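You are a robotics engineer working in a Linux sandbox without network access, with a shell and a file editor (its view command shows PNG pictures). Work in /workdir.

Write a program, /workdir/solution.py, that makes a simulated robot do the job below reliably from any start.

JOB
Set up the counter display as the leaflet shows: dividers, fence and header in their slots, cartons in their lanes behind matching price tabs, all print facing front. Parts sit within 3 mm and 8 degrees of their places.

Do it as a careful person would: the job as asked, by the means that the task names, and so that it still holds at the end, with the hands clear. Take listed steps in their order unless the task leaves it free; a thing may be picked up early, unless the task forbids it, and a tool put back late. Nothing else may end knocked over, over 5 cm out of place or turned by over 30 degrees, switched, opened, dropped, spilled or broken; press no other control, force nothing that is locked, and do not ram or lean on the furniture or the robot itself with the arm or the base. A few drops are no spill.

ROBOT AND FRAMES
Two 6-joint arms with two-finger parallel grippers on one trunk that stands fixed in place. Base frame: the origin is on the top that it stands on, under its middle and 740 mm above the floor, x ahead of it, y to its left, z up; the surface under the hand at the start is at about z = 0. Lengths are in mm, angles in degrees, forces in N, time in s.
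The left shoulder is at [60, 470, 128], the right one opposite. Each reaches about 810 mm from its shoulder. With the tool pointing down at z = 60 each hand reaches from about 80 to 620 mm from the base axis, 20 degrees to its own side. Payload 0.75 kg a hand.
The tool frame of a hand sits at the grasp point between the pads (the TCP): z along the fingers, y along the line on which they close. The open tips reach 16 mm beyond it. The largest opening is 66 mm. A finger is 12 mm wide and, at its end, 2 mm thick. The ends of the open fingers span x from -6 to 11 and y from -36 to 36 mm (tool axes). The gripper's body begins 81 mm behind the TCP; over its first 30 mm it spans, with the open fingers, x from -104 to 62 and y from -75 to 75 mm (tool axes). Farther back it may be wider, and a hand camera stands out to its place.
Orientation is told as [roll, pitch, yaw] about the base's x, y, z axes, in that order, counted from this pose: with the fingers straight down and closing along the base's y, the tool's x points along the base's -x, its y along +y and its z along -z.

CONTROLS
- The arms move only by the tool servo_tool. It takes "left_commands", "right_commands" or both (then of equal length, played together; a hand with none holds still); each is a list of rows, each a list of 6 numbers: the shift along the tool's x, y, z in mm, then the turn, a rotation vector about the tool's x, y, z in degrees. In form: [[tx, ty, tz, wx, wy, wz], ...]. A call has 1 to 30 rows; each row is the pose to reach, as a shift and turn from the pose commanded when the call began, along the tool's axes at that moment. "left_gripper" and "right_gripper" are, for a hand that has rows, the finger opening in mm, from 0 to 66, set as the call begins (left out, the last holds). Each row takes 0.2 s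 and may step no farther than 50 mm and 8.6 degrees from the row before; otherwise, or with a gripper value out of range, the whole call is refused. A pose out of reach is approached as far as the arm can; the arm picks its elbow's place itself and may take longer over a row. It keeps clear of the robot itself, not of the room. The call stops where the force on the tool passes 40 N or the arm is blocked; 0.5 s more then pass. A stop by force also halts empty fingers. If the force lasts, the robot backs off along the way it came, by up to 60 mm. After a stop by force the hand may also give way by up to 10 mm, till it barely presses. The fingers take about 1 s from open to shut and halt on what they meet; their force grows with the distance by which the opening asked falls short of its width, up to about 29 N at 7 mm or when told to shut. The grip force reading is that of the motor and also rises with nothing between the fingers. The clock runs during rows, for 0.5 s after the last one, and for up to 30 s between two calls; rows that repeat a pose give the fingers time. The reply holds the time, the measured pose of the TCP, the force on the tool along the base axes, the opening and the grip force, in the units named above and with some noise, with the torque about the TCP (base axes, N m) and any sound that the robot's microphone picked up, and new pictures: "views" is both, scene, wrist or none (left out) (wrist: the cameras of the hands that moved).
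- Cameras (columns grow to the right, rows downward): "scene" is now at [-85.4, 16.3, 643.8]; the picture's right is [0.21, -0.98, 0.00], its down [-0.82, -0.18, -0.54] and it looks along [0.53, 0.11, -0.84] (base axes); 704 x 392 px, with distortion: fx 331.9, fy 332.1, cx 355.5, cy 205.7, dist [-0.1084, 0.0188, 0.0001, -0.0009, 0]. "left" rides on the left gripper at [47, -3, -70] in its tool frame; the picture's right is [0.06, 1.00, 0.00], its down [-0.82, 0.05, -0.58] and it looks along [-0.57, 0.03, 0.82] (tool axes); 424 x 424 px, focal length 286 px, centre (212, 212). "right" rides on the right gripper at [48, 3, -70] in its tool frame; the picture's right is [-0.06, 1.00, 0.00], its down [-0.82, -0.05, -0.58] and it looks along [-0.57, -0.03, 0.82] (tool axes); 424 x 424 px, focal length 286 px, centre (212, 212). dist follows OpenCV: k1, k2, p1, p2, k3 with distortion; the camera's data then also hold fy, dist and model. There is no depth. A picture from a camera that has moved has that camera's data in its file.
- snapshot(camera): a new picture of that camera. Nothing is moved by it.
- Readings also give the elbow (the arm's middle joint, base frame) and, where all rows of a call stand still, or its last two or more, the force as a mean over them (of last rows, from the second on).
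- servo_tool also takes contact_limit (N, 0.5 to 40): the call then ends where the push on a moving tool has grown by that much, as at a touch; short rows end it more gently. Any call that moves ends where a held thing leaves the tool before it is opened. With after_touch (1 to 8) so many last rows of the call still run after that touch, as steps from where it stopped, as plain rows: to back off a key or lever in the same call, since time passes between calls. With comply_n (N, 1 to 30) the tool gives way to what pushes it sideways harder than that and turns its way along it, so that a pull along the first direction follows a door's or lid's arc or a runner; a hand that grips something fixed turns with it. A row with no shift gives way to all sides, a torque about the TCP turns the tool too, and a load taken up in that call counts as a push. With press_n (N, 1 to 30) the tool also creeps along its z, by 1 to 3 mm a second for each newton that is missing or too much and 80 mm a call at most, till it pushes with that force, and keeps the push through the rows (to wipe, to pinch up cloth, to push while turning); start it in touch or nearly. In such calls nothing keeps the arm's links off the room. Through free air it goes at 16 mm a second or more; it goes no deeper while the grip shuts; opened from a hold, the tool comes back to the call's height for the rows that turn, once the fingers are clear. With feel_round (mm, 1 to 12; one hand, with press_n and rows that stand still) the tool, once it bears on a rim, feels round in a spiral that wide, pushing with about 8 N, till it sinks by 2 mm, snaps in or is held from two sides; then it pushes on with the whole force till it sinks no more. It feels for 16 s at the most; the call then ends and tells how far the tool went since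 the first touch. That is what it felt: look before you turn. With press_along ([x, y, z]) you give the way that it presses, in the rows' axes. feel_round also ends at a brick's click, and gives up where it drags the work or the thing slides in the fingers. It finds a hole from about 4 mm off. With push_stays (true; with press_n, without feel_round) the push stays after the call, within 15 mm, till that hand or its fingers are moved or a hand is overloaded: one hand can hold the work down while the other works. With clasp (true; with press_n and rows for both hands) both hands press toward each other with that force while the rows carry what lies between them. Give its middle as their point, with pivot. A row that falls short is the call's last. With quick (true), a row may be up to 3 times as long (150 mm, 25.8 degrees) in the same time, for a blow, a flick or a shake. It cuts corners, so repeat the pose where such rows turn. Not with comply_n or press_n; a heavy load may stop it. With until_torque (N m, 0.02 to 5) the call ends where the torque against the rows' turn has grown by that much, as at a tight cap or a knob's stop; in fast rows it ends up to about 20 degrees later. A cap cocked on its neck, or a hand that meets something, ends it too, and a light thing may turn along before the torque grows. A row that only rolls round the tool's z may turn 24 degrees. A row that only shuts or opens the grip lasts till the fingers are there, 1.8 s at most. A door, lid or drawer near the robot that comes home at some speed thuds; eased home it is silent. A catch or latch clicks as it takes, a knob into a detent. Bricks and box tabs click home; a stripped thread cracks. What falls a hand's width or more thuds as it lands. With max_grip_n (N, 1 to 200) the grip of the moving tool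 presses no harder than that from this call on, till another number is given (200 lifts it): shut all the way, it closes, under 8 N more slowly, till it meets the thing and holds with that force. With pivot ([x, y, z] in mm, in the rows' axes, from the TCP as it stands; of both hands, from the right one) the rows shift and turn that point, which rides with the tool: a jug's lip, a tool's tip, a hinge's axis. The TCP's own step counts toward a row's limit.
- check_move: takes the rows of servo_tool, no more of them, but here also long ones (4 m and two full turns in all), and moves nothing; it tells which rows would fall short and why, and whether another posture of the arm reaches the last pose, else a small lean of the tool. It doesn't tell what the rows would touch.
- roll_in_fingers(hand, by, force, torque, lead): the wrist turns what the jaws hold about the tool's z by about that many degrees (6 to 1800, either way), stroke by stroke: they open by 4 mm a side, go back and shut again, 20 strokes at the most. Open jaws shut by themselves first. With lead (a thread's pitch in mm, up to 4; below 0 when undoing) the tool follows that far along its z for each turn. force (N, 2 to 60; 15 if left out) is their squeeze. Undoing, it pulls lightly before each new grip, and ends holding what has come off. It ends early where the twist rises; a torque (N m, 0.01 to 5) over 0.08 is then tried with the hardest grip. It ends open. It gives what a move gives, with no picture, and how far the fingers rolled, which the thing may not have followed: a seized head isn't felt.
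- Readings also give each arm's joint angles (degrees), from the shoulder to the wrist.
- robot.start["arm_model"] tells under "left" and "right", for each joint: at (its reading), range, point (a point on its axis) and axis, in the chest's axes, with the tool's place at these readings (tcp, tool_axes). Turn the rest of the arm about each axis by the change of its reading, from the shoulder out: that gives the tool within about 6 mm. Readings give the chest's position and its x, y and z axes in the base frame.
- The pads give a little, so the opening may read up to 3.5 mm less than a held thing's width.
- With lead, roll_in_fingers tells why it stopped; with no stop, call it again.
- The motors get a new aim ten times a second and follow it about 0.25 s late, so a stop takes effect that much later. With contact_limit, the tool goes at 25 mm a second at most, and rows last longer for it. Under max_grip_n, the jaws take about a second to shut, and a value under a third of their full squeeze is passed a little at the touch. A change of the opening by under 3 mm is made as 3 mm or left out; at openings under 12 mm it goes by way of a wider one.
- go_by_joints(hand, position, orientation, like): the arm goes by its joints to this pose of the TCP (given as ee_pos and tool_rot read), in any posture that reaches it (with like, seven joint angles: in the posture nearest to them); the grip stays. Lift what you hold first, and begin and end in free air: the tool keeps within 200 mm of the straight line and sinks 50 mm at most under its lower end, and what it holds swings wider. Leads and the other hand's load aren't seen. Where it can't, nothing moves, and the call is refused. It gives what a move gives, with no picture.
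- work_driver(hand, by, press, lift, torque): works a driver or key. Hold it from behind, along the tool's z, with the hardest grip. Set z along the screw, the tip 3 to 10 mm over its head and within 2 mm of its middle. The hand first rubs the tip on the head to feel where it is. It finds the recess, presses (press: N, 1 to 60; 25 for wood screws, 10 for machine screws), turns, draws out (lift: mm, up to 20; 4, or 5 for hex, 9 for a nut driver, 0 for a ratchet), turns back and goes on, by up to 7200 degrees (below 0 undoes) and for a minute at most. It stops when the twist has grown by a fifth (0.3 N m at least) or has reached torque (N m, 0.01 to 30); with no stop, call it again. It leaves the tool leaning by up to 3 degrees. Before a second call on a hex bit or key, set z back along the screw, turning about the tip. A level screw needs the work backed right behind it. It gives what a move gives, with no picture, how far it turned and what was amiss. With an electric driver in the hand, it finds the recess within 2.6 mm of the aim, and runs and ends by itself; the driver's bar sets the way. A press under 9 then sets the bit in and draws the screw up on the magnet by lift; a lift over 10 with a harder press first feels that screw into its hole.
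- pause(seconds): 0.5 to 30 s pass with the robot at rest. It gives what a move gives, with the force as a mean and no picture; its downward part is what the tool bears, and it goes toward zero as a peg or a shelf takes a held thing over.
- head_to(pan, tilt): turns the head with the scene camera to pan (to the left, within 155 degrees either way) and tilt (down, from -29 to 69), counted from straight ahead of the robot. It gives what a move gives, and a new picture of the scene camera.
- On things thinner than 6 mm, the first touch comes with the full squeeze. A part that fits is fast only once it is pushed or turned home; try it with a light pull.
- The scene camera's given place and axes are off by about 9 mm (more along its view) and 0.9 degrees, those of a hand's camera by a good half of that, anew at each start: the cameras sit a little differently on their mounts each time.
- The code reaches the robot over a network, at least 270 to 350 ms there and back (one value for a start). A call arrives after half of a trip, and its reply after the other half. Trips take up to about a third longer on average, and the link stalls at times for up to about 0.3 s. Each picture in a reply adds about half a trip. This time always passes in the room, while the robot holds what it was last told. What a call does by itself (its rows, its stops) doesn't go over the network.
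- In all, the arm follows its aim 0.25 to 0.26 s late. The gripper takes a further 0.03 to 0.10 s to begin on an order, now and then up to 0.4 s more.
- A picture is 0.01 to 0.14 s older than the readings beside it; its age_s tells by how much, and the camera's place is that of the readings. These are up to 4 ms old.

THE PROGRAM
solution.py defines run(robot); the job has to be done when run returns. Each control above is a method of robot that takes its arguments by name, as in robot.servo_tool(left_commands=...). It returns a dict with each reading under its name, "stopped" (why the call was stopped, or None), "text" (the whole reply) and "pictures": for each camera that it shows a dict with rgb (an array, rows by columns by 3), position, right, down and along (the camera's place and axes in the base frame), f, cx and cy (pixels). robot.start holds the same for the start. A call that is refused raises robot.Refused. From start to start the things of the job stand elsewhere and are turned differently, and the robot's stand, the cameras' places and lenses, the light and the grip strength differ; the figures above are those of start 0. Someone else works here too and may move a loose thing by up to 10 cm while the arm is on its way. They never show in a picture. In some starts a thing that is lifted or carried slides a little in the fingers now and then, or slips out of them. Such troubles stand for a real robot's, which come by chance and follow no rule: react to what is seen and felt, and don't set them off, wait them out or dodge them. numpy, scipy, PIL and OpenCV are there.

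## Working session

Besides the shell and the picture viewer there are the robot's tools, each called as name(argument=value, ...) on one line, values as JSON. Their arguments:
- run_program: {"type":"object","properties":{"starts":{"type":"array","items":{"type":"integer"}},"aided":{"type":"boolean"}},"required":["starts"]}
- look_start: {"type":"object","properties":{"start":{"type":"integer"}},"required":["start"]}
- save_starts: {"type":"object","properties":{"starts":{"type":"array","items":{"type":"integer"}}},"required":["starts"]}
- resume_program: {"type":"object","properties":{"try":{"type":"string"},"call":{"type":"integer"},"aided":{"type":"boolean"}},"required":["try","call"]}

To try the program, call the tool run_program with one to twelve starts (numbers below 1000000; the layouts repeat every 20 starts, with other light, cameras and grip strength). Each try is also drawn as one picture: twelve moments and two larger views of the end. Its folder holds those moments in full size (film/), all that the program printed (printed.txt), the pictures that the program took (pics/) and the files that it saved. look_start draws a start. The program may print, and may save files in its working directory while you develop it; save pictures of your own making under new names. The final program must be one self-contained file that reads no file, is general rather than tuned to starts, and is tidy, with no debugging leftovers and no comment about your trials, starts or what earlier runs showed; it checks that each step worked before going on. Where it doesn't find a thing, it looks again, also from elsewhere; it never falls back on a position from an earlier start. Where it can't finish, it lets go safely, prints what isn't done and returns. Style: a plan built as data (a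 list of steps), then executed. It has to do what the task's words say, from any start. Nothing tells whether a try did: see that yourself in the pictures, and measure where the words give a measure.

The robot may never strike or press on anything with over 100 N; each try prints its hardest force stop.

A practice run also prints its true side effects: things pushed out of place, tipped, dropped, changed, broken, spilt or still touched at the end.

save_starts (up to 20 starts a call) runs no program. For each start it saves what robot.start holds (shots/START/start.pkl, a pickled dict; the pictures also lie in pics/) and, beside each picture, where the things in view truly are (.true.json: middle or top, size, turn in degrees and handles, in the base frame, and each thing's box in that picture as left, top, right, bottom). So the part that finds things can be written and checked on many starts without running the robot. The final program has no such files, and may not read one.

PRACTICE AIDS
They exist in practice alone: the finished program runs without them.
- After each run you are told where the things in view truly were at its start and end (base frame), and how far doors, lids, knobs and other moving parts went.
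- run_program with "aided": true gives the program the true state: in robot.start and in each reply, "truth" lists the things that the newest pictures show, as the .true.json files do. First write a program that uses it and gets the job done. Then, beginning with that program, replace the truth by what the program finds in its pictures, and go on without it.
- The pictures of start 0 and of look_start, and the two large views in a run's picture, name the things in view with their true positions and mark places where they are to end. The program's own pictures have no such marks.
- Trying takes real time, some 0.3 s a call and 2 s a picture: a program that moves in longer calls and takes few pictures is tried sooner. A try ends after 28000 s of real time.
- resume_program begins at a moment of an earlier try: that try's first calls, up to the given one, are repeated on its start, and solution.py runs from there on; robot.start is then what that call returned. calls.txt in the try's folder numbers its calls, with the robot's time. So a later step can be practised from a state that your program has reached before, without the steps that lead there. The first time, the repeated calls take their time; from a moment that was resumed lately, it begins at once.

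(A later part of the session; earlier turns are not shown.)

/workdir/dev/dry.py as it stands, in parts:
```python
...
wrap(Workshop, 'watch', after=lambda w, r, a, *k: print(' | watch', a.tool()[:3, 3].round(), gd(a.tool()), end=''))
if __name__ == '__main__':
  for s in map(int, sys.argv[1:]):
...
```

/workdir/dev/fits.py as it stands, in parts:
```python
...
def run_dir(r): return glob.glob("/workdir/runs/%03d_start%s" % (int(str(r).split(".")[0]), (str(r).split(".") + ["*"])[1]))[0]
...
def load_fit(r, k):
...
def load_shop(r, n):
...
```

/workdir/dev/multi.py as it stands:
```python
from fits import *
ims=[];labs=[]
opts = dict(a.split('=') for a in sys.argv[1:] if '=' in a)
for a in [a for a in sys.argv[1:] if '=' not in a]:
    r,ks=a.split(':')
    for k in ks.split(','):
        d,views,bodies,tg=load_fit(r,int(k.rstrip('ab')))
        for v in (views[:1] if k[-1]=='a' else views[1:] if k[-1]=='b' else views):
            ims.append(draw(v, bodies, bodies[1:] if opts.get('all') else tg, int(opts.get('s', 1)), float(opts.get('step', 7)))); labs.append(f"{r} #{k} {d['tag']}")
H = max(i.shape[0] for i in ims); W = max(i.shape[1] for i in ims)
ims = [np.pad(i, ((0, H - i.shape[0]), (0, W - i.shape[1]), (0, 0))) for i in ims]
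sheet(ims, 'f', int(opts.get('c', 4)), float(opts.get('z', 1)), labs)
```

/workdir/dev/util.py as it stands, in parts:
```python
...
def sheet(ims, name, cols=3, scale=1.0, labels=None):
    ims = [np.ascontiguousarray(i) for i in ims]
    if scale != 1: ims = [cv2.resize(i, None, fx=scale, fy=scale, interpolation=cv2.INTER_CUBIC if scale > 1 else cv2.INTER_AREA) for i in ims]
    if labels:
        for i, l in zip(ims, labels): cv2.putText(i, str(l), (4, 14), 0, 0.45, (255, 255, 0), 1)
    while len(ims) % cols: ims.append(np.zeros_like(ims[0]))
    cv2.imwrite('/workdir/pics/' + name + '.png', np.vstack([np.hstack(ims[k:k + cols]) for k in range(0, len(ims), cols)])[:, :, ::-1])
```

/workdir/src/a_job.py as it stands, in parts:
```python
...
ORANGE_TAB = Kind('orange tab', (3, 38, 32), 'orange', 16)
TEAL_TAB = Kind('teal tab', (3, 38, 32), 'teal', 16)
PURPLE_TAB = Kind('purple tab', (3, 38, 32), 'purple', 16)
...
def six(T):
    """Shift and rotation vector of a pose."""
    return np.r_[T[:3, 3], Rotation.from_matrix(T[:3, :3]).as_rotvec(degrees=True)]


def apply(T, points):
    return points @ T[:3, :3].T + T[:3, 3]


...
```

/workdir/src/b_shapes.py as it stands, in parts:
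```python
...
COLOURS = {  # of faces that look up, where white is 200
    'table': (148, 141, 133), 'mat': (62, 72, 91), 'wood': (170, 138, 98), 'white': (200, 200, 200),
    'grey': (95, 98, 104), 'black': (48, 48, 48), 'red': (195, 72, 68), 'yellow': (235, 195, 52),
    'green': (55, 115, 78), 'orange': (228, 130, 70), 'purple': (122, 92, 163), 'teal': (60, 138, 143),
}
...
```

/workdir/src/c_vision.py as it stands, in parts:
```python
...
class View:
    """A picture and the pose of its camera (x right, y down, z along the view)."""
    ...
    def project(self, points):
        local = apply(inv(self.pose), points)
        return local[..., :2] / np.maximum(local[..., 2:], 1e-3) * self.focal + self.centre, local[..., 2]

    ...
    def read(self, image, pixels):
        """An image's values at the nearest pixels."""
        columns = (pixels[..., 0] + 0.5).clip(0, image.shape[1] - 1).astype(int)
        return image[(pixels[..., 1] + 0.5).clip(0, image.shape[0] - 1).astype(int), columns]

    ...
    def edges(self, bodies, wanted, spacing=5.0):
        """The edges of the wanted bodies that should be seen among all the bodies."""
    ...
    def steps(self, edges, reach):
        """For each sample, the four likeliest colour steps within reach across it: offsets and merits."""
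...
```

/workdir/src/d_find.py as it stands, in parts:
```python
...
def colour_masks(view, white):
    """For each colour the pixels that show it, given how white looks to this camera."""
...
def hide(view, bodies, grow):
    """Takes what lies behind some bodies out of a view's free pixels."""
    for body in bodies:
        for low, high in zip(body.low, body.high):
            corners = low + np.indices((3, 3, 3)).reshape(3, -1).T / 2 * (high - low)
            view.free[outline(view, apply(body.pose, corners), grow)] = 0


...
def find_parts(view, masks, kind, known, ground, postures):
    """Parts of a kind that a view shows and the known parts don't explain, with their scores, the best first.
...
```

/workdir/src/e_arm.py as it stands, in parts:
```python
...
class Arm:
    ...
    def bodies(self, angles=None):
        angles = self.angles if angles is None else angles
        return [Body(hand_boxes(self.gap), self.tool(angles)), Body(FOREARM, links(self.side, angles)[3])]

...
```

run_program(starts=[20,81,92,93])

```text
start 20: the program ran to its end; ended at 580 s after 281 calls; force stops 0; side effects: none; picture: runs/012_start20/film.png
truly, at the start (base frame, mm): lane divider middle [320.0, -165.0, 30.0], turned 0.0 degrees; lane divider middle [320.0, -220.0, 30.0], turned 0.0 degrees; lane divider middle [320.0, -275.0, 30.0], turned 0.0 degrees; lane divider middle [320.0, -330.0, 30.0], turned 0.0 degrees; front fence middle [195.0, -250.0, 30.0], turned -90.0 degrees; header panel middle [441.0, -280.0, 82.0], turned -90.0 degrees; orange price tab middle [190.0, 345.0, 28.0], turned -90.0 degrees; peg carton middle [262.0, 350.0, 41.0], turned -87.0 degrees; peg carton middle [262.0, 262.0, 41.0], turned -92.0 degrees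; peg carton middle [262.0, 174.0, 41.0], turned -89.0 degrees; teal price tab middle [190.0, 260.0, 28.0], turned -90.0 degrees; straw carton middle [422.0, 350.0, 60.0], turned -92.0 degrees; straw carton middle [422.0, 262.0, 60.0], turned -89.0 degrees; purple price tab middle [190.0, 175.0, 28.0], turned -90.0 degrees; tea light carton middle [340.0, 350.0, 41.0], turned -89.0 degrees; tea light carton middle [340.0, 262.0, 41.0], turned -87.0 degrees
truly, at the end (base frame, mm): lane divider middle [295.0, 88.0, 36.0], turned 0.0 degrees; lane divider middle [296.0, 27.0, 36.0], turned 0.0 degrees; lane divider middle [295.0, -17.0, 36.0], turned 0.0 degrees; lane divider middle [296.0, -77.0, 36.0], turned 0.0 degrees; front fence middle [214.0, 5.0, 36.0], turned -90.0 degrees; header panel middle [441.0, -280.0, 82.0], turned -90.0 degrees; orange price tab middle [190.0, 345.0, 28.0], turned -90.0 degrees; peg carton middle [262.0, 350.0, 41.0], turned -87.0 degrees; peg carton middle [262.0, 262.0, 41.0], turned -92.0 degrees; peg carton middle [262.0, 174.0, 41.0], turned -89.0 degrees; teal price tab middle [190.0, 260.0, 28.0], turned -90.0 degrees; straw carton middle [422.0, 350.0, 60.0], turned -92.0 degrees; straw carton middle [422.0, 262.0, 60.0], turned -89.0 degrees; purple price tab middle [192.0, -48.0, 34.0], turned -90.0 degrees; tea light carton middle [340.0, 350.0, 41.0], turned -89.0 degrees; tea light carton middle [340.0, 262.0, 41.0], turned -87.0 degrees
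purple tab: no purple tab was found
teal tab: no teal tab was found
teal tab: no teal tab was found
teal tab: no teal tab was found
teal tab: no teal tab was found
teal tab: no teal tab was found
teal tab: no teal tab was found
Not done: Step(kind=Kind(name='teal tab', size=(3, 38, 32), colour='teal', bite=16), x=-103.3, y=0, yaw=0, gates=((12.7, 0),))
cpu 31 real 562

start 81: the program ran to its end; ended at 478 s after 239 calls; force stops 0; side effects: none; picture: runs/012_start81/film.png
truly, at the start (base frame, mm): lane divider middle [370.0, -215.0, 30.0], turned 0.0 degrees; lane divider middle [370.0, -270.0, 30.0], turned 0.0 degrees; lane divider middle [370.0, -325.0, 30.0], turned 0.0 degrees; lane divider middle [370.0, -380.0, 30.0], turned 0.0 degrees; front fence middle [245.0, -300.0, 30.0], turned -90.0 degrees; header panel middle [491.0, -330.0, 82.0], turned -90.0 degrees; orange price tab middle [240.0, 295.0, 28.0], turned -90.0 degrees; peg carton middle [312.0, 300.0, 41.0], turned -87.0 degrees; peg carton middle [312.0, 212.0, 41.0], turned -92.0 degrees; peg carton middle [312.0, 124.0, 41.0], turned -89.0 degrees; teal price tab middle [240.0, 210.0, 28.0], turned -90.0 degrees; straw carton middle [472.0, 300.0, 60.0], turned -92.0 degrees; straw carton middle [472.0, 212.0, 60.0], turned -89.0 degrees; purple price tab middle [240.0, 125.0, 28.0], turned -90.0 degrees; tea light carton middle [390.0, 300.0, 41.0], turned -89.0 degrees; tea light carton middle [390.0, 212.0, 41.0], turned -87.0 degrees
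truly, at the end (base frame, mm): lane divider middle [345.0, 38.0, 36.0], turned 0.0 degrees; lane divider middle [346.0, -22.0, 36.0], turned 0.0 degrees; lane divider middle [346.0, -67.0, 36.0], turned 0.0 degrees; lane divider middle [346.0, -127.0, 36.0], turned 0.0 degrees; front fence middle [264.0, -44.0, 36.0], turned -90.0 degrees; header panel middle [491.0, -330.0, 82.0], turned -90.0 degrees; orange price tab middle [240.0, 295.0, 28.0], turned -90.0 degrees; peg carton middle [312.0, 300.0, 41.0], turned -87.0 degrees; peg carton middle [312.0, 212.0, 41.0], turned -92.0 degrees; peg carton middle [283.0, 134.0, 41.0], turned -92.0 degrees; teal price tab middle [240.0, 210.0, 28.0], turned -90.0 degrees; straw carton middle [472.0, 300.0, 60.0], turned -92.0 degrees; straw carton middle [472.0, 212.0, 60.0], turned -89.0 degrees; purple price tab middle [240.0, 125.0, 28.0], turned -90.0 degrees; tea light carton middle [390.0, 300.0, 41.0], turned -89.0 degrees; tea light carton middle [390.0, 212.0, 41.0], turned -87.0 degrees
purple tab: no purple tab was found
purple tab: no purple tab was found
purple tab: no purple tab was found
purple tab: no purple tab was found
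purple tab: no purple tab was found
purple tab: no purple tab was found
Not done: Step(kind=Kind(name='purple tab', size=(3, 38, 32), colour='purple', bite=16), x=-103.3, y=-52.5, yaw=0, gates=((12.7, 0),))
cpu 28 real 481

start 92: the program ran to its end; ended at 590 s after 283 calls; force stops 0; side effects: none; picture: runs/012_start92/film.png
truly, at the start (base frame, mm): lane divider middle [370.0, -265.0, 30.0], turned 0.0 degrees; lane divider middle [370.0, -320.0, 30.0], turned 0.0 degrees; lane divider middle [370.0, -375.0, 30.0], turned 0.0 degrees; lane divider middle [370.0, -430.0, 30.0], turned 0.0 degrees; front fence middle [245.0, -350.0, 30.0], turned -90.0 degrees; header panel middle [494.0, -380.0, 82.0], turned -90.0 degrees; orange price tab middle [240.0, 245.0, 28.0], turned -90.0 degrees; peg carton middle [318.0, 259.0, 41.0], turned 95.0 degrees; peg carton middle [307.0, 176.0, 41.0], turned 10.0 degrees; peg carton middle [312.0, 74.0, 41.0], turned -89.0 degrees; teal price tab middle [240.0, 160.0, 28.0], turned -90.0 degrees; straw carton middle [472.0, 250.0, 60.0], turned -92.0 degrees; straw carton middle [472.0, 162.0, 60.0], turned -89.0 degrees; purple price tab middle [240.0, 75.0, 28.0], turned -90.0 degrees; tea light carton middle [390.0, 250.0, 41.0], turned -89.0 degrees; tea light carton middle [390.0, 162.0, 41.0], turned -87.0 degrees
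truly, at the end (base frame, mm): lane divider middle [345.0, -12.0, 36.0], turned 0.0 degrees; lane divider middle [346.0, -72.0, 36.0], turned 0.0 degrees; lane divider middle [345.0, -117.0, 36.0], turned 0.0 degrees; lane divider middle [346.0, -178.0, 36.0], turned 0.0 degrees; front fence middle [264.0, -94.0, 36.0], turned -90.0 degrees; header panel middle [494.0, -380.0, 82.0], turned -90.0 degrees; orange price tab middle [240.0, 245.0, 28.0], turned -90.0 degrees; peg carton middle [318.0, 259.0, 41.0], turned 95.0 degrees; peg carton middle [307.0, 176.0, 41.0], turned 10.0 degrees; peg carton middle [312.0, 74.0, 41.0], turned -89.0 degrees; teal price tab middle [240.0, 160.0, 28.0], turned -90.0 degrees; straw carton middle [472.0, 250.0, 60.0], turned -92.0 degrees; straw carton middle [472.0, 162.0, 60.0], turned -89.0 degrees; purple price tab middle [242.0, -147.0, 34.0], turned -90.0 degrees; tea light carton middle [390.0, 250.0, 41.0], turned -89.0 degrees; tea light carton middle [390.0, 162.0, 41.0], turned -87.0 degrees
teal tab: no teal tab was found
teal tab: no teal tab was found
teal tab: no teal tab was found
teal tab: no teal tab was found
teal tab: no teal tab was found
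teal tab: no teal tab was found
Not done: Step(kind=Kind(name='teal tab', size=(3, 38, 32), colour='teal', bite=16), x=-103.3, y=0, yaw=0, gates=((12.7, 0),))
cpu 38 real 589

start 93: the program ran to its end; ended at 518 s after 258 calls; force stops 0; side effects: none; picture: runs/012_start93/film.png
truly, at the start (base frame, mm): lane divider middle [370.0, -165.0, 30.0], turned 0.0 degrees; lane divider middle [370.0, -220.0, 30.0], turned 0.0 degrees; lane divider middle [370.0, -275.0, 30.0], turned 0.0 degrees; lane divider middle [370.0, -330.0, 30.0], turned 0.0 degrees; front fence middle [245.0, -250.0, 30.0], turned -90.0 degrees; header panel middle [494.0, -280.0, 82.0], turned -90.0 degrees; orange price tab middle [240.0, 345.0, 28.0], turned -90.0 degrees; peg carton middle [312.0, 350.0, 41.0], turned -87.0 degrees; peg carton middle [312.0, 262.0, 41.0], turned -92.0 degrees; peg carton middle [312.0, 174.0, 41.0], turned -89.0 degrees; teal price tab middle [240.0, 260.0, 28.0], turned -90.0 degrees; straw carton middle [472.0, 350.0, 60.0], turned -92.0 degrees; straw carton middle [472.0, 262.0, 60.0], turned -89.0 degrees; purple price tab middle [240.0, 175.0, 28.0], turned -90.0 degrees; tea light carton middle [382.0, 365.0, 41.0], turned 93.0 degrees; tea light carton middle [390.0, 262.0, 41.0], turned -87.0 degrees
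truly, at the end (base frame, mm): lane divider middle [344.0, 88.0, 36.0], turned 0.0 degrees; lane divider middle [345.0, 28.0, 36.0], turned 0.0 degrees; lane divider middle [345.0, -17.0, 36.0], turned 0.0 degrees; lane divider middle [345.0, -77.0, 36.0], turned 0.0 degrees; front fence middle [264.0, 5.0, 36.0], turned -90.0 degrees; header panel middle [494.0, -280.0, 82.0], turned -90.0 degrees; orange price tab middle [240.0, 345.0, 28.0], turned -90.0 degrees; peg carton middle [312.0, 350.0, 41.0], turned -87.0 degrees; peg carton middle [312.0, 262.0, 41.0], turned -92.0 degrees; peg carton middle [312.0, 174.0, 41.0], turned -89.0 degrees; teal price tab middle [240.0, 260.0, 28.0], turned -90.0 degrees; straw carton middle [472.0, 350.0, 60.0], turned -92.0 degrees; straw carton middle [472.0, 262.0, 60.0], turned -89.0 degrees; purple price tab middle [240.0, 175.0, 28.0], turned -90.0 degrees; tea light carton middle [382.0, 365.0, 41.0], turned 93.0 degrees; tea light carton middle [390.0, 262.0, 41.0], turned -87.0 degrees
purple tab: the purple tab is not where it was
purple tab: no purple tab was found
purple tab: no purple tab was found
purple tab: no purple tab was found
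purple tab: no purple tab was found
Not done: Step(kind=Kind(name='purple tab', size=(3, 38, 32), colour='purple', bite=16), x=-103.3, y=-52.5, yaw=0, gates=((12.7, 0),))
cpu 32 real 563
```

```bash
cd /workdir/dev; ./tr 12.20 | tail -52; ls ../runs/012_start20/pics | grep png | tail -50 | tr '\n' ' '
```

```text
[142 308s] #70 body sight tray 0.7 710 moved [0.0 -0.0 0. 0. 0. -0.0] at [293.9 12. 17.6 0. 0. -0.0]
[143 308s] #71 cam sight 0.9 103 [0.0 -0.5 -0.2 -0.0 -0.0 0.2]
[143 308s] #72 body in_place divider 0.9 125 moved [-0.2 -0.1 0.1 0.2 1.4 -0.0] at [0.1 -82.7 18.1 -1. 1.3 89.9]
[146 318s] LEG fence ('right', 'final', 12, 'yaw 90 tilt -0') cpu 20
[148 324s] #73 body look_at fence 0.6 122 moved [-0.4 -0.0 -0.0 0.0 0.0 -0.2] at [-100.7 -255.0 12.3 0.0 0.0 0.0]
[150 326s] #74 body pick fence 0.8 240 moved [0.3 -0.0 0.1 -0.0 0.2 -0.1] at [-100.4 -255.0 12.5 -0.0 0.2 -0.1]
[153 332s] settle right [-0.1 0.1 -0.1 0.0 -0.0 0.1]
[155 336s] glide right [-0.5 -0.5 0.4 0.0 -0.1 -0.0] F [0.1 -0.2 -2.4]
[159 347s] #75 cam sight 0.5 205 [-0.1 -0.0 1.2 -0.2 0. -0.1]
[160 347s] #76 cam sight 0.5 186 [0.2 0.2 0.4 0.1 0.1 0.0]
[160 347s] #77 body measure fence 0.8 220 moved [0.9 0.0 -1.6 0.2 -0.4 0.1] at [-81.6 -0.0 44.3 0.0 -0.0 -0.1]
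[161 349s] settle right [0.3 -0.2 -1.2 -0.1 -0.2 -0.0]
[162 355s] feel right [0.0 -1.4 -3.1 -0.3 -0.0 0.0] F [-1.1 0.7 0.8]
[163 355s] #78 cam sight 0.5 146 [-0.2 0.2 0.0 0.0 0.0 0.]
[163 355s] #79 body measure fence 0.8 104 moved [-0.3 -0.5 -0.3 0.1 -0.6 -0.1] at [-80.5 -1.1 29.1 0.2 -0.2 0.1]
[164 358s] glide right [-0.0 -0.3 1.4 0.0 -0.3 0.1] F [0.8 0.6 9.]
[166 362s] glide right [-0.2 -0.8 -4.0 -0.4 -0.1 -0.0] F [0.8 0.6 -2.1]
[167 362s] #80 cam sight 0.5 133 [-0.0 0.2 0.0 0.1 -0.2 -0.1]
[167 362s] #81 body sight tray 0.5 186 moved [-0.5 0.4 -0. 0. -0. -0.0] at [293.3 12.4 17.6 0. -0. -0.0]
[168 362s] #82 cam sight 0.5 237 [-0.2 0.3 0.1 -0.1 -0.2 0.0]
[168 362s] #83 body in_place fence 0.5 178 moved [0.4 -0.5 -0.5 0.1 -1.1 0.1] at [-80.8 -0.5 17.4 0.1 -1.1 0.1]
[173 379s] #84 body survey orange tab 0.3 6 moved [0.9 0.0 0. 0. 0. -0.3] at [-104.2 338.7 10.4 0. 0. -0.3]
[180 390s] SETBACK no purple tab was found
[184 397s] #85 body survey purple tab 0.6 7 moved [-2.8 0.8 -0. 0. -0. -4.8] at [-103.8 168.4 10.4 0. -0. 5.2]
[186 401s] LEG purple tab ('left', 'final', 19, 'yaw -90 tilt -0') cpu 24
[188 406s] #86 body look_at purple tab 1.0 44 moved [-0.5 0.4 0.0 0.0 -0.0 -5.1] at [-104.3 168.9 10.4 0.0 -0.0 0.1]
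[188 406s] print side 1.0
[188 406s] LEG purple tab ('left', 'final', 19, 'yaw -90 tilt -0') cpu 24
[190 412s] #87 body look_at purple tab 0.4 25 moved [0.1 0.3 0. 0.0 -0. -0.3] at [-104.2 169.3 10.4 0.0 -0.0 -0.2]
[192 414s] #88 body pick purple tab 0.5 35 moved [-0.0 -0.2 0.0 0.0 -0.0 -0.0] at [-104.2 169.0 10.4 0.0 -0.0 -0.2]
[195 420s] settle left [0.5 -0.6 0.2 0.0 -0.2 -0.2]
[197 424s] glide left [-0.8 0.8 -0.8 -0.3 0.0 -0.2] F [0.1 -0.5 -3.1]
[201 436s] #89 cam sight 0.5 144 [0.8 -0.8 -0.0 -0.1 -0.0 -0.0]
[202 436s] #90 cam sight 0.5 113 [-1.5 0.1 0.4 -0.1 -0.2 -0.1]
[202 436s] #91 body measure purple tab 0.5 30 moved [0.0 0.0 -1.5 -0.3 1.8 -0.0] at [-102.8 -50.8 37.2 2.0 -0.5 -0.0]
[202 436s] #92 body measure purple tab 0.4 24 moved [-0.2 0.0 -1.6 -0.1 2.7 -0.1] at [-102.9 -50.9 37.3 3. -0.3 -0.0]
[205 441s] settle left [0.4 -0.4 1.5 -0.3 0.0 -0.1]
[207 450s] feel left [-0.7 1.4 -0.5 0.3 -0.2 -0.2] F [-1.4 3. 0.3]
[208 450s] #93 cam sight 0.5 104 [-0.1 -0.1 0.4 -0.0 0.0 0.0]
[208 450s] #94 body measure purple tab 0.7 10 moved [-1.9 0.1 -1.0 -0.0 0.4 0.0] at [-103.8 -52.7 23.2 0.8 -0.2 -0.2]
[209 453s] glide left [-0.0 -0.4 4.3 -0.0 -0.1 -0.3] F [1.2 -4.6 3.2]
[211 457s] glide left [-0.1 0.7 -2.5 0.1 0.0 -0.2] F [-0.4 -0.6 -1.9]
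[212 457s] #95 cam sight 0.5 113 [-0.3 -0.2 0.3 -0.0 0.0 -0.0]
[212 457s] #96 body sight tray 0.6 160 moved [-0.1 -0.2 0. -0. -0. -0.0] at [293.2 12.1 17.6 -0. -0. -0.1]
[213 457s] #97 cam sight 0.5 188 [-0.4 -0.2 -0.0 -0.2 0.1 0.0]
[213 457s] #98 body in_place purple tab 0.6 72 moved [0.5 0.1 0.7 0.5 -0.8 -0.2] at [-102.7 -52.4 16.7 0.5 -0.8 -0.2]
[225 486s] SETBACK no teal tab was found
[236 504s] SETBACK no teal tab was found
[247 522s] SETBACK no teal tab was found
[258 540s] SETBACK no teal tab was found
[269 558s] SETBACK no teal tab was found
[280 576s] SETBACK no teal tab was found
190_left.png 194_left.png 198_left.png 199_right.png 203_scene.png 205_left.png 207_left.png 210_right.png 212_right.png 214_scene.png 216_left.png 218_scene.png 220_left.png 222_left.png 224_left.png 234_left.png 235_right.png 242_right.png 246_right.png 247_left.png 250_scene.png 252_left.png 254_left.png 257_right.png 259_right.png 261_scene.png 263_left.png 265_left.png 268_right.png 270_right.png 272_scene.png 274_left.png 276_left.png 279_right.png 281_right.png 283_scene.png 285_left.png 287_left.png 290_right.png 292_right.png 294_scene.png 296_left.png 298_left.png 301_right.png 303_right.png 305_scene.png 307_left.png 309_left.png 312_right.png 314_right.png 
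```

```bash
cd /workdir/dev; cat util.py; python - <<'E'
from fits import *
d=run_dir('12.20')
ims=[cv2.imread(f'{d}/pics/{n}.png')[...,::-1] for n in '205_left 207_left 220_left 222_left 224_left 252_left'.split()]
sheet(ims,'a',3,1.3)
E
python multi.py 12.20:87,88,91,94,98 c=4 s=1
```

```text
import cv2, numpy as np
def sheet(ims, name, cols=3, scale=1.0, labels=None):
    ims = [np.ascontiguousarray(i) for i in ims]
    if scale != 1: ims = [cv2.resize(i, None, fx=scale, fy=scale, interpolation=cv2.INTER_CUBIC if scale > 1 else cv2.INTER_AREA) for i in ims]
    if labels:
        for i, l in zip(ims, labels): cv2.putText(i, str(l), (4, 14), 0, 0.45, (255, 255, 0), 1)
    while len(ims) % cols: ims.append(np.zeros_like(ims[0]))
    cv2.imwrite('/workdir/pics/' + name + '.png', np.vstack([np.hstack(ims[k:k + cols]) for k in range(0, len(ims), cols)])[:, :, ::-1])
```

View /workdir/pics/a.png

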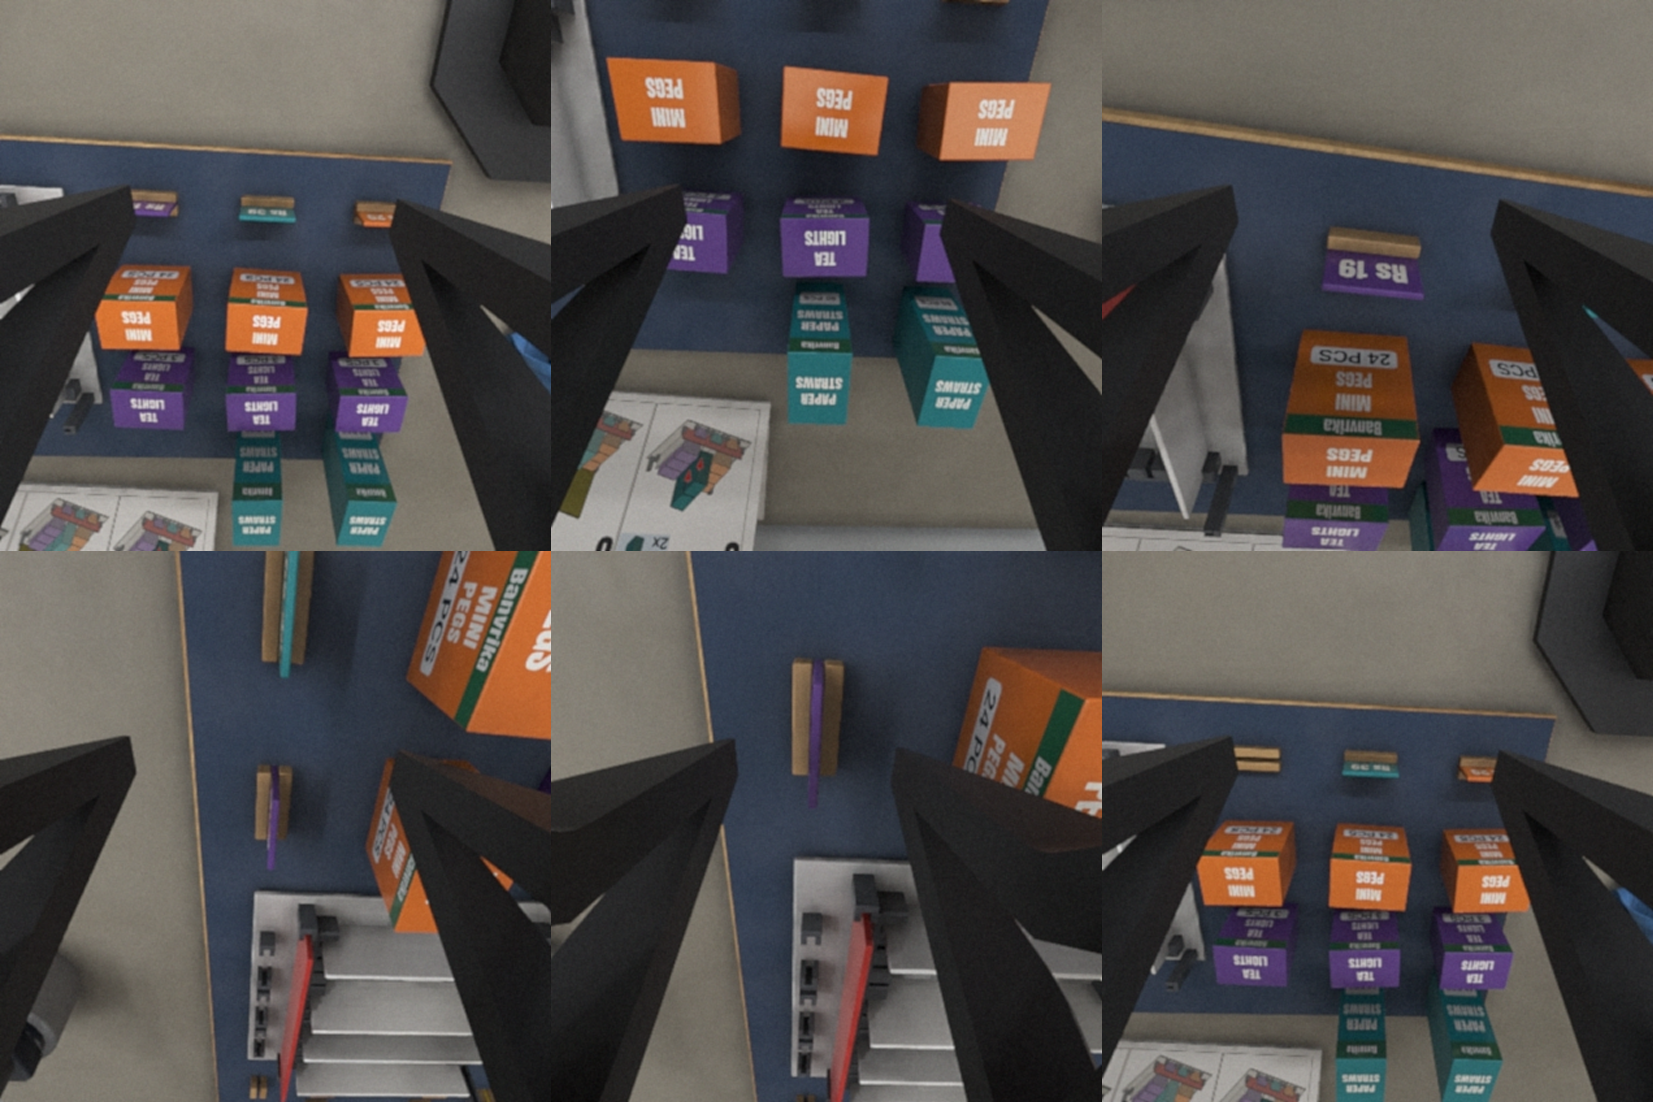

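View /workdir/pics/f.png

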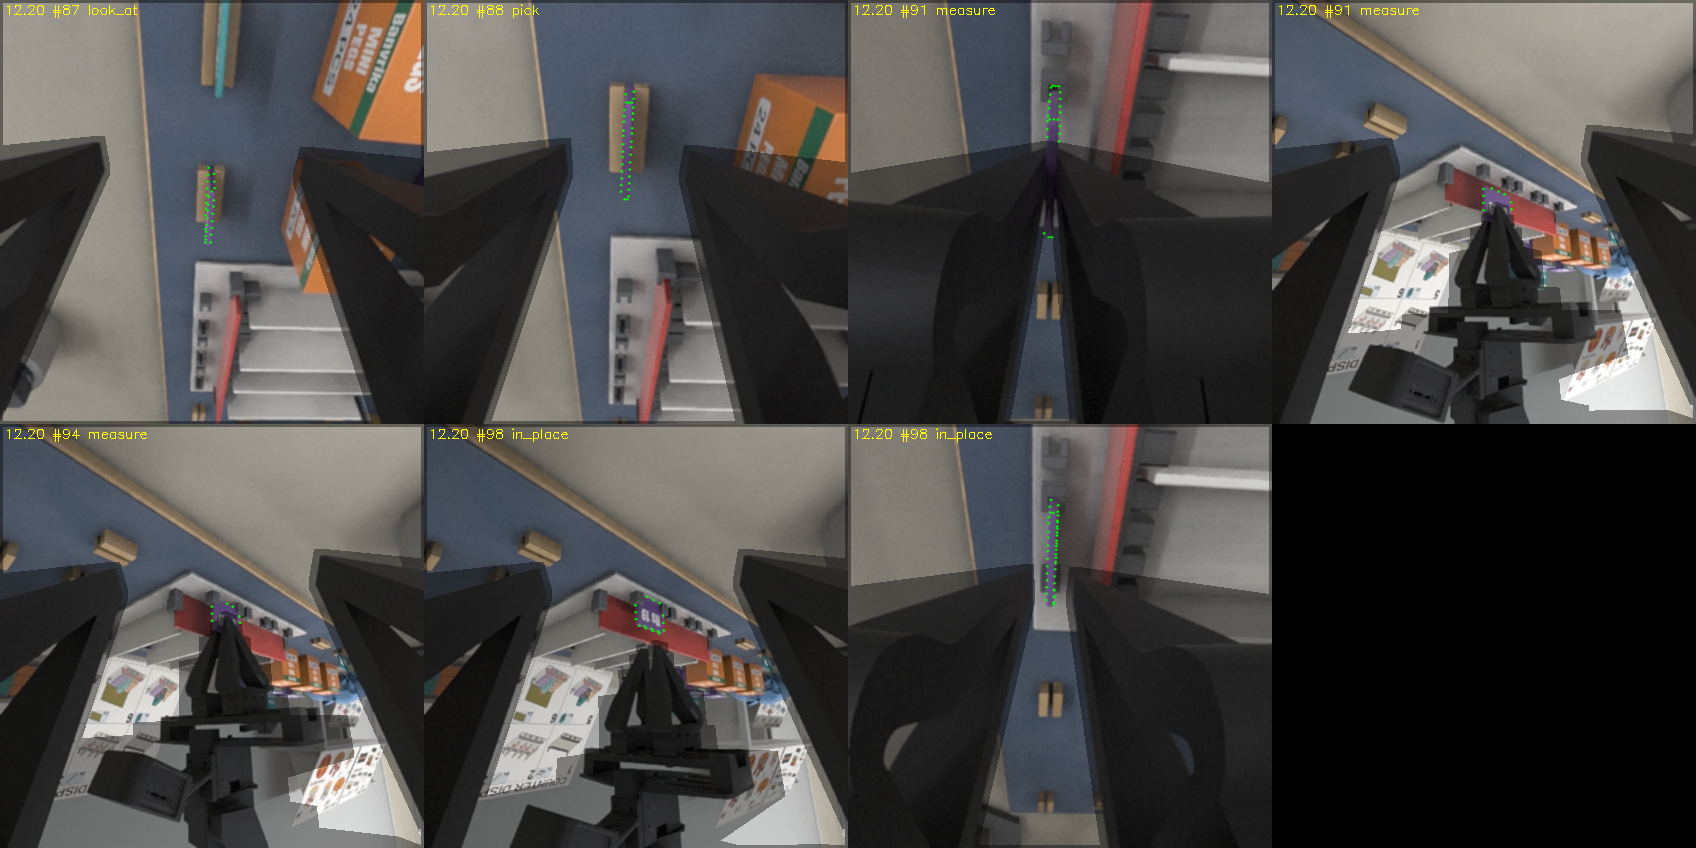

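```bash
cd /workdir/dev; cat > t5.py <<'E'
from fits import *
import re
OFF = lambda s: {0:(0,0),9:(0,0),12:(50,-100),13:(50,0),17:(50,0)}.get(s % 20,(50,-50))
ims=[];labs=[]
for d in sorted(glob.glob('/workdir/runs/01[0-2]_start*')):
    r=d.split('/')[-1].replace('_start','.'); s=int(r.split('.')[1])
    ns=sorted(int(re.findall(r'shop(\d+)',f)[0]) for f in glob.glob(d+'/shop*.pkl'))
    if not ns: continue
    w=load_shop(r,ns[0])
    f=sorted(glob.glob(d+'/pics/*_scene.json'))[2]
    p=json.load(open(f)); p['rgb']=cv2.imread(f[:-4]+'png')[...,::-1]
    v=View(p,w.head_pose)
    for a in w.arms: hide(v,a.bodies(),6)
    m=colour_masks(v,w.head_white); out=[]
    for k,y in ((PURPLE_TAB,170),(TEAL_TAB,255),(ORANGE_TAB,340)):
        F=find_parts(v,m,k,w.loose,w.ground,[np.eye(4)])
        out.append([(round(float(sc),2),*(six(inv(w.tray.pose)@q.pose)[[0,1,5]]-(-105,y,0)).round().astype(int).tolist()) for sc,q in F])
    print(r,out)
    u=v.project(apply(w.tray.pose,np.array([-105,255,10])))[0].astype(int)
    ims.append(v.image[u[1]-22:u[1]+22,u[0]-70:u[0]+70].clip(0,255).astype(np.uint8)); labs.append(r)
sheet(ims,'a',3,4,labs)
E
python t5.py
```

```text
011.60 [[(0.57, 2, 0, 0)], [], [(0.76, -3, -5, 0)]]
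011.61 [[(0.6, 3, 1, 0)], [(0.47, 1, 0, 0)], [(0.68, 0, -2, 0)]]
011.64 [[(0.58, 2, 0, 0)], [], [(0.7, -2, -3, 0)]]
011.72 [[(0.66, 2, -1, 0)], [(0.43, 4, 3, 0)], [(0.74, -1, -2, 0)]]
011.73 [[(0.64, 2, 2, 0)], [(0.45, 0, 1, 0)], [(0.73, -3, -2, 0)]]
012.20 [[(0.57, 1, 1, 0)], [], [(0.7, -3, -4, 0)]]
012.81 [[(0.6, 2, 1, 0)], [(0.38, 0, 0, 0)], [(0.68, 0, 0, 0)]]
012.92 [[(0.61, 0, -1, 0)], [(0.5, 1, 0, 0)], [(0.64, 0, -1, 0)]]
012.93 [[(0.5, 2, 1, 0)], [(0.33, 1, 1, -10)], [(0.66, -3, -4, 0)]]
```

View /workdir/pics/a.png

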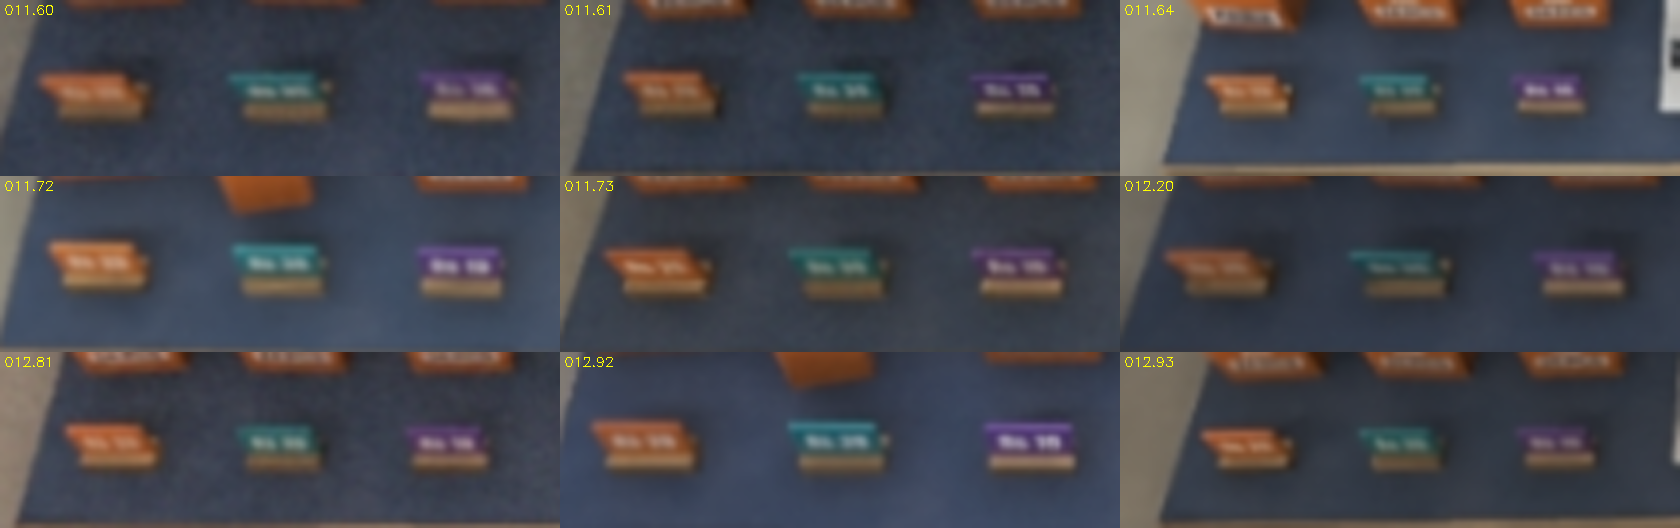

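```bash
cd /workdir/dev; cat > t6.py <<'E'
from fits import *
import re
ims=[];labs=[]
for d in sorted(glob.glob('/workdir/runs/01[0-2]_start*')):
    r=d.split('/')[-1].replace('_start','.'); s=int(r.split('.')[1])
    ns=sorted(int(re.findall(r'shop(\d+)',f)[0]) for f in glob.glob(d+'/shop*.pkl'))
    if not ns: continue
    w=load_shop(r,ns[0])
    f=sorted(glob.glob(d+'/pics/*_scene.json'))[2]
    p=json.load(open(f)); p['rgb']=cv2.imread(f[:-4]+'png')[...,::-1]
    v=View(p,w.head_pose)
    image = v.image * 212 / w.head_white + 8
    ch = np.log(image[..., 0] / image[..., 1]) + 1j * np.log(image[..., 2] / image[..., 1])
    def at(x,y,z): 
        c=v.read(ch,v.project(apply(w.tray.pose,np.array([(x,y+dy,z) for dy in np.linspace(-12,12,9)])))[0]); c=c.mean(); return '%4.0f %.2f'%(np.angle(c,deg=True)%360,abs(c))
    print(r,'top',at(-105,255,26),'| hi',at(-106.5,255,23),'| print',at(-106.5,255,15),'| low',at(-106.5,255,7),'| mat',at(-130,210,-5),'|',at(-80,210,-5),'| straw',at(127,257,89),'|',at(100,257,83), w.head_white)
    m=colour_masks(v,w.head_white)
    u=v.project(apply(w.tray.pose,np.array([-105,255,10])))[0].astype(int)
    o=np.zeros_like(v.image)
    for n in m: o[m[n]]=COLOURS[n]
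    ims.append(o[u[1]-22:u[1]+22,u[0]-70:u[0]+70].clip(0,255).astype(np.uint8)); labs.append(r)
sheet(ims,'a',3,3,labs)
E
python t6.py
```

```text
011.60 top  173 0.53 | hi  175 0.56 | print  179 0.23 | low  198 0.17 | mat  123 0.25 |  122 0.25 | straw  178 0.44 |  182 0.65 [173.1  169.63 167.65]
011.61 top  173 0.57 | hi  174 0.63 | print  175 0.29 | low  189 0.22 | mat  119 0.24 |  126 0.26 | straw  177 0.48 |  186 0.60 [166.17 166.34 163.26]
011.64 top  174 0.55 | hi  176 0.48 | print  179 0.30 | low  218 0.16 | mat  124 0.25 |  125 0.27 | straw  177 0.43 |  193 0.45 [197.27 198.   194.95]
011.72 top  173 0.59 | hi  174 0.53 | print  175 0.23 | low  205 0.17 | mat  125 0.27 |  127 0.28 | straw  178 0.39 |  192 0.38 [208.89 208.   203.14]
011.73 top  173 0.60 | hi  176 0.63 | print  177 0.32 | low  189 0.25 | mat  122 0.25 |  123 0.26 | straw  177 0.41 |  196 0.41 [189.09 180.35 166.33]
012.20 top  169 0.47 | hi  172 0.55 | print  172 0.30 | low  192 0.16 | mat  121 0.26 |  123 0.25 | straw  177 0.43 |  190 0.54 [161.88 159.94 156.38]
012.81 top  172 0.53 | hi  174 0.53 | print  179 0.28 | low  194 0.21 | mat  122 0.26 |  123 0.26 | straw  176 0.40 |  189 0.57 [195.95 182.46 175.01]
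012.92 top  171 0.56 | hi  171 0.60 | print  168 0.26 | low  178 0.24 | mat  121 0.29 |  123 0.30 | straw  176 0.37 |  187 0.41 [200.64 197.56 197.95]
012.93 top  167 0.46 | hi  176 0.54 | print  177 0.36 | low  192 0.22 | mat  122 0.24 |  125 0.26 | straw  175 0.40 |  191 0.50 [165.63 160.11 150.44]
```

View /workdir/pics/a.png

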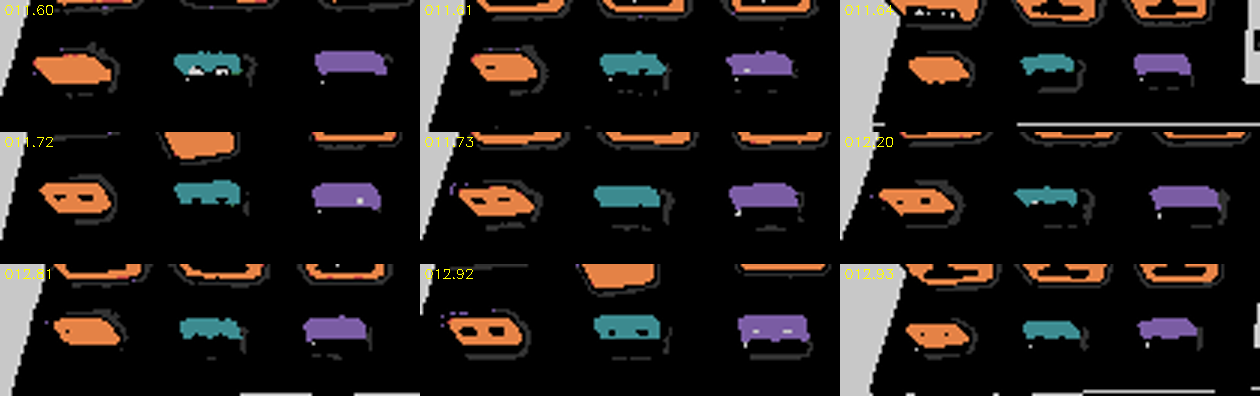

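```bash
cd /workdir/dev; cat > hit.py <<'E'
from fits import *
def drawhit(v,bodies,wanted,s=2,step=4,crop=None):
    E=v.edges(bodies,wanted,step); where,merit=v.steps(E,2)
    tot=(merit*np.exp(-0.5*(where/0.6)**2)).sum(1)
    im=cv2.resize(np.clip((v.image.clip(0)/255.)**0.75*255*np.where(v.free,1,0.6)[...,None],0,255).astype(np.uint8),None,fx=s,fy=s,interpolation=cv2.INTER_CUBIC)
    for u,t in zip(E.pixels,tot): cv2.circle(im,tuple((((u+0.5)*s-0.5)*8).round().astype(int)),9,(0,255,0) if t>0.25 else (255,0,255),-1,cv2.LINE_AA,3)
    if len(E.pixels):
        c=((E.pixels.min(0)+E.pixels.max(0))/2*s).astype(int); h=crop or 424
        c=np.clip(c,h//2,np.array(im.shape[1::-1])-h//2); im=im[c[1]-h//2:c[1]+h//2,c[0]-h//2:c[0]+h//2]
    return im,(tot>0.25).mean() if len(tot) else 0
if __name__=='__main__':
    opts=dict(a.split('=') for a in sys.argv[1:] if '=' in a); ims=[];labs=[]
    for a in [a for a in sys.argv[1:] if '=' not in a]:
        r,ks=a.split(':')
        for k in ks.split(','):
            d,views,bodies,tg=load_fit(r,int(k.rstrip('ab')))
            for v in (views[:1] if k[-1]=='a' else views[1:] if k[-1]=='b' else views):
                im,sh=drawhit(v,bodies,tg,float(opts.get('s',2)),float(opts.get('step',4)),int(opts.get('crop',424))); ims.append(im); labs.append(f"{r} #{k} {d['tag']} {sh:.2f}")
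    sheet(ims,'f',int(opts.get('c',4)),1,labs)
E
python hit.py 12.20:75,76,89,90 c=2 s=2 crop=700
```

```text
(no output)
```

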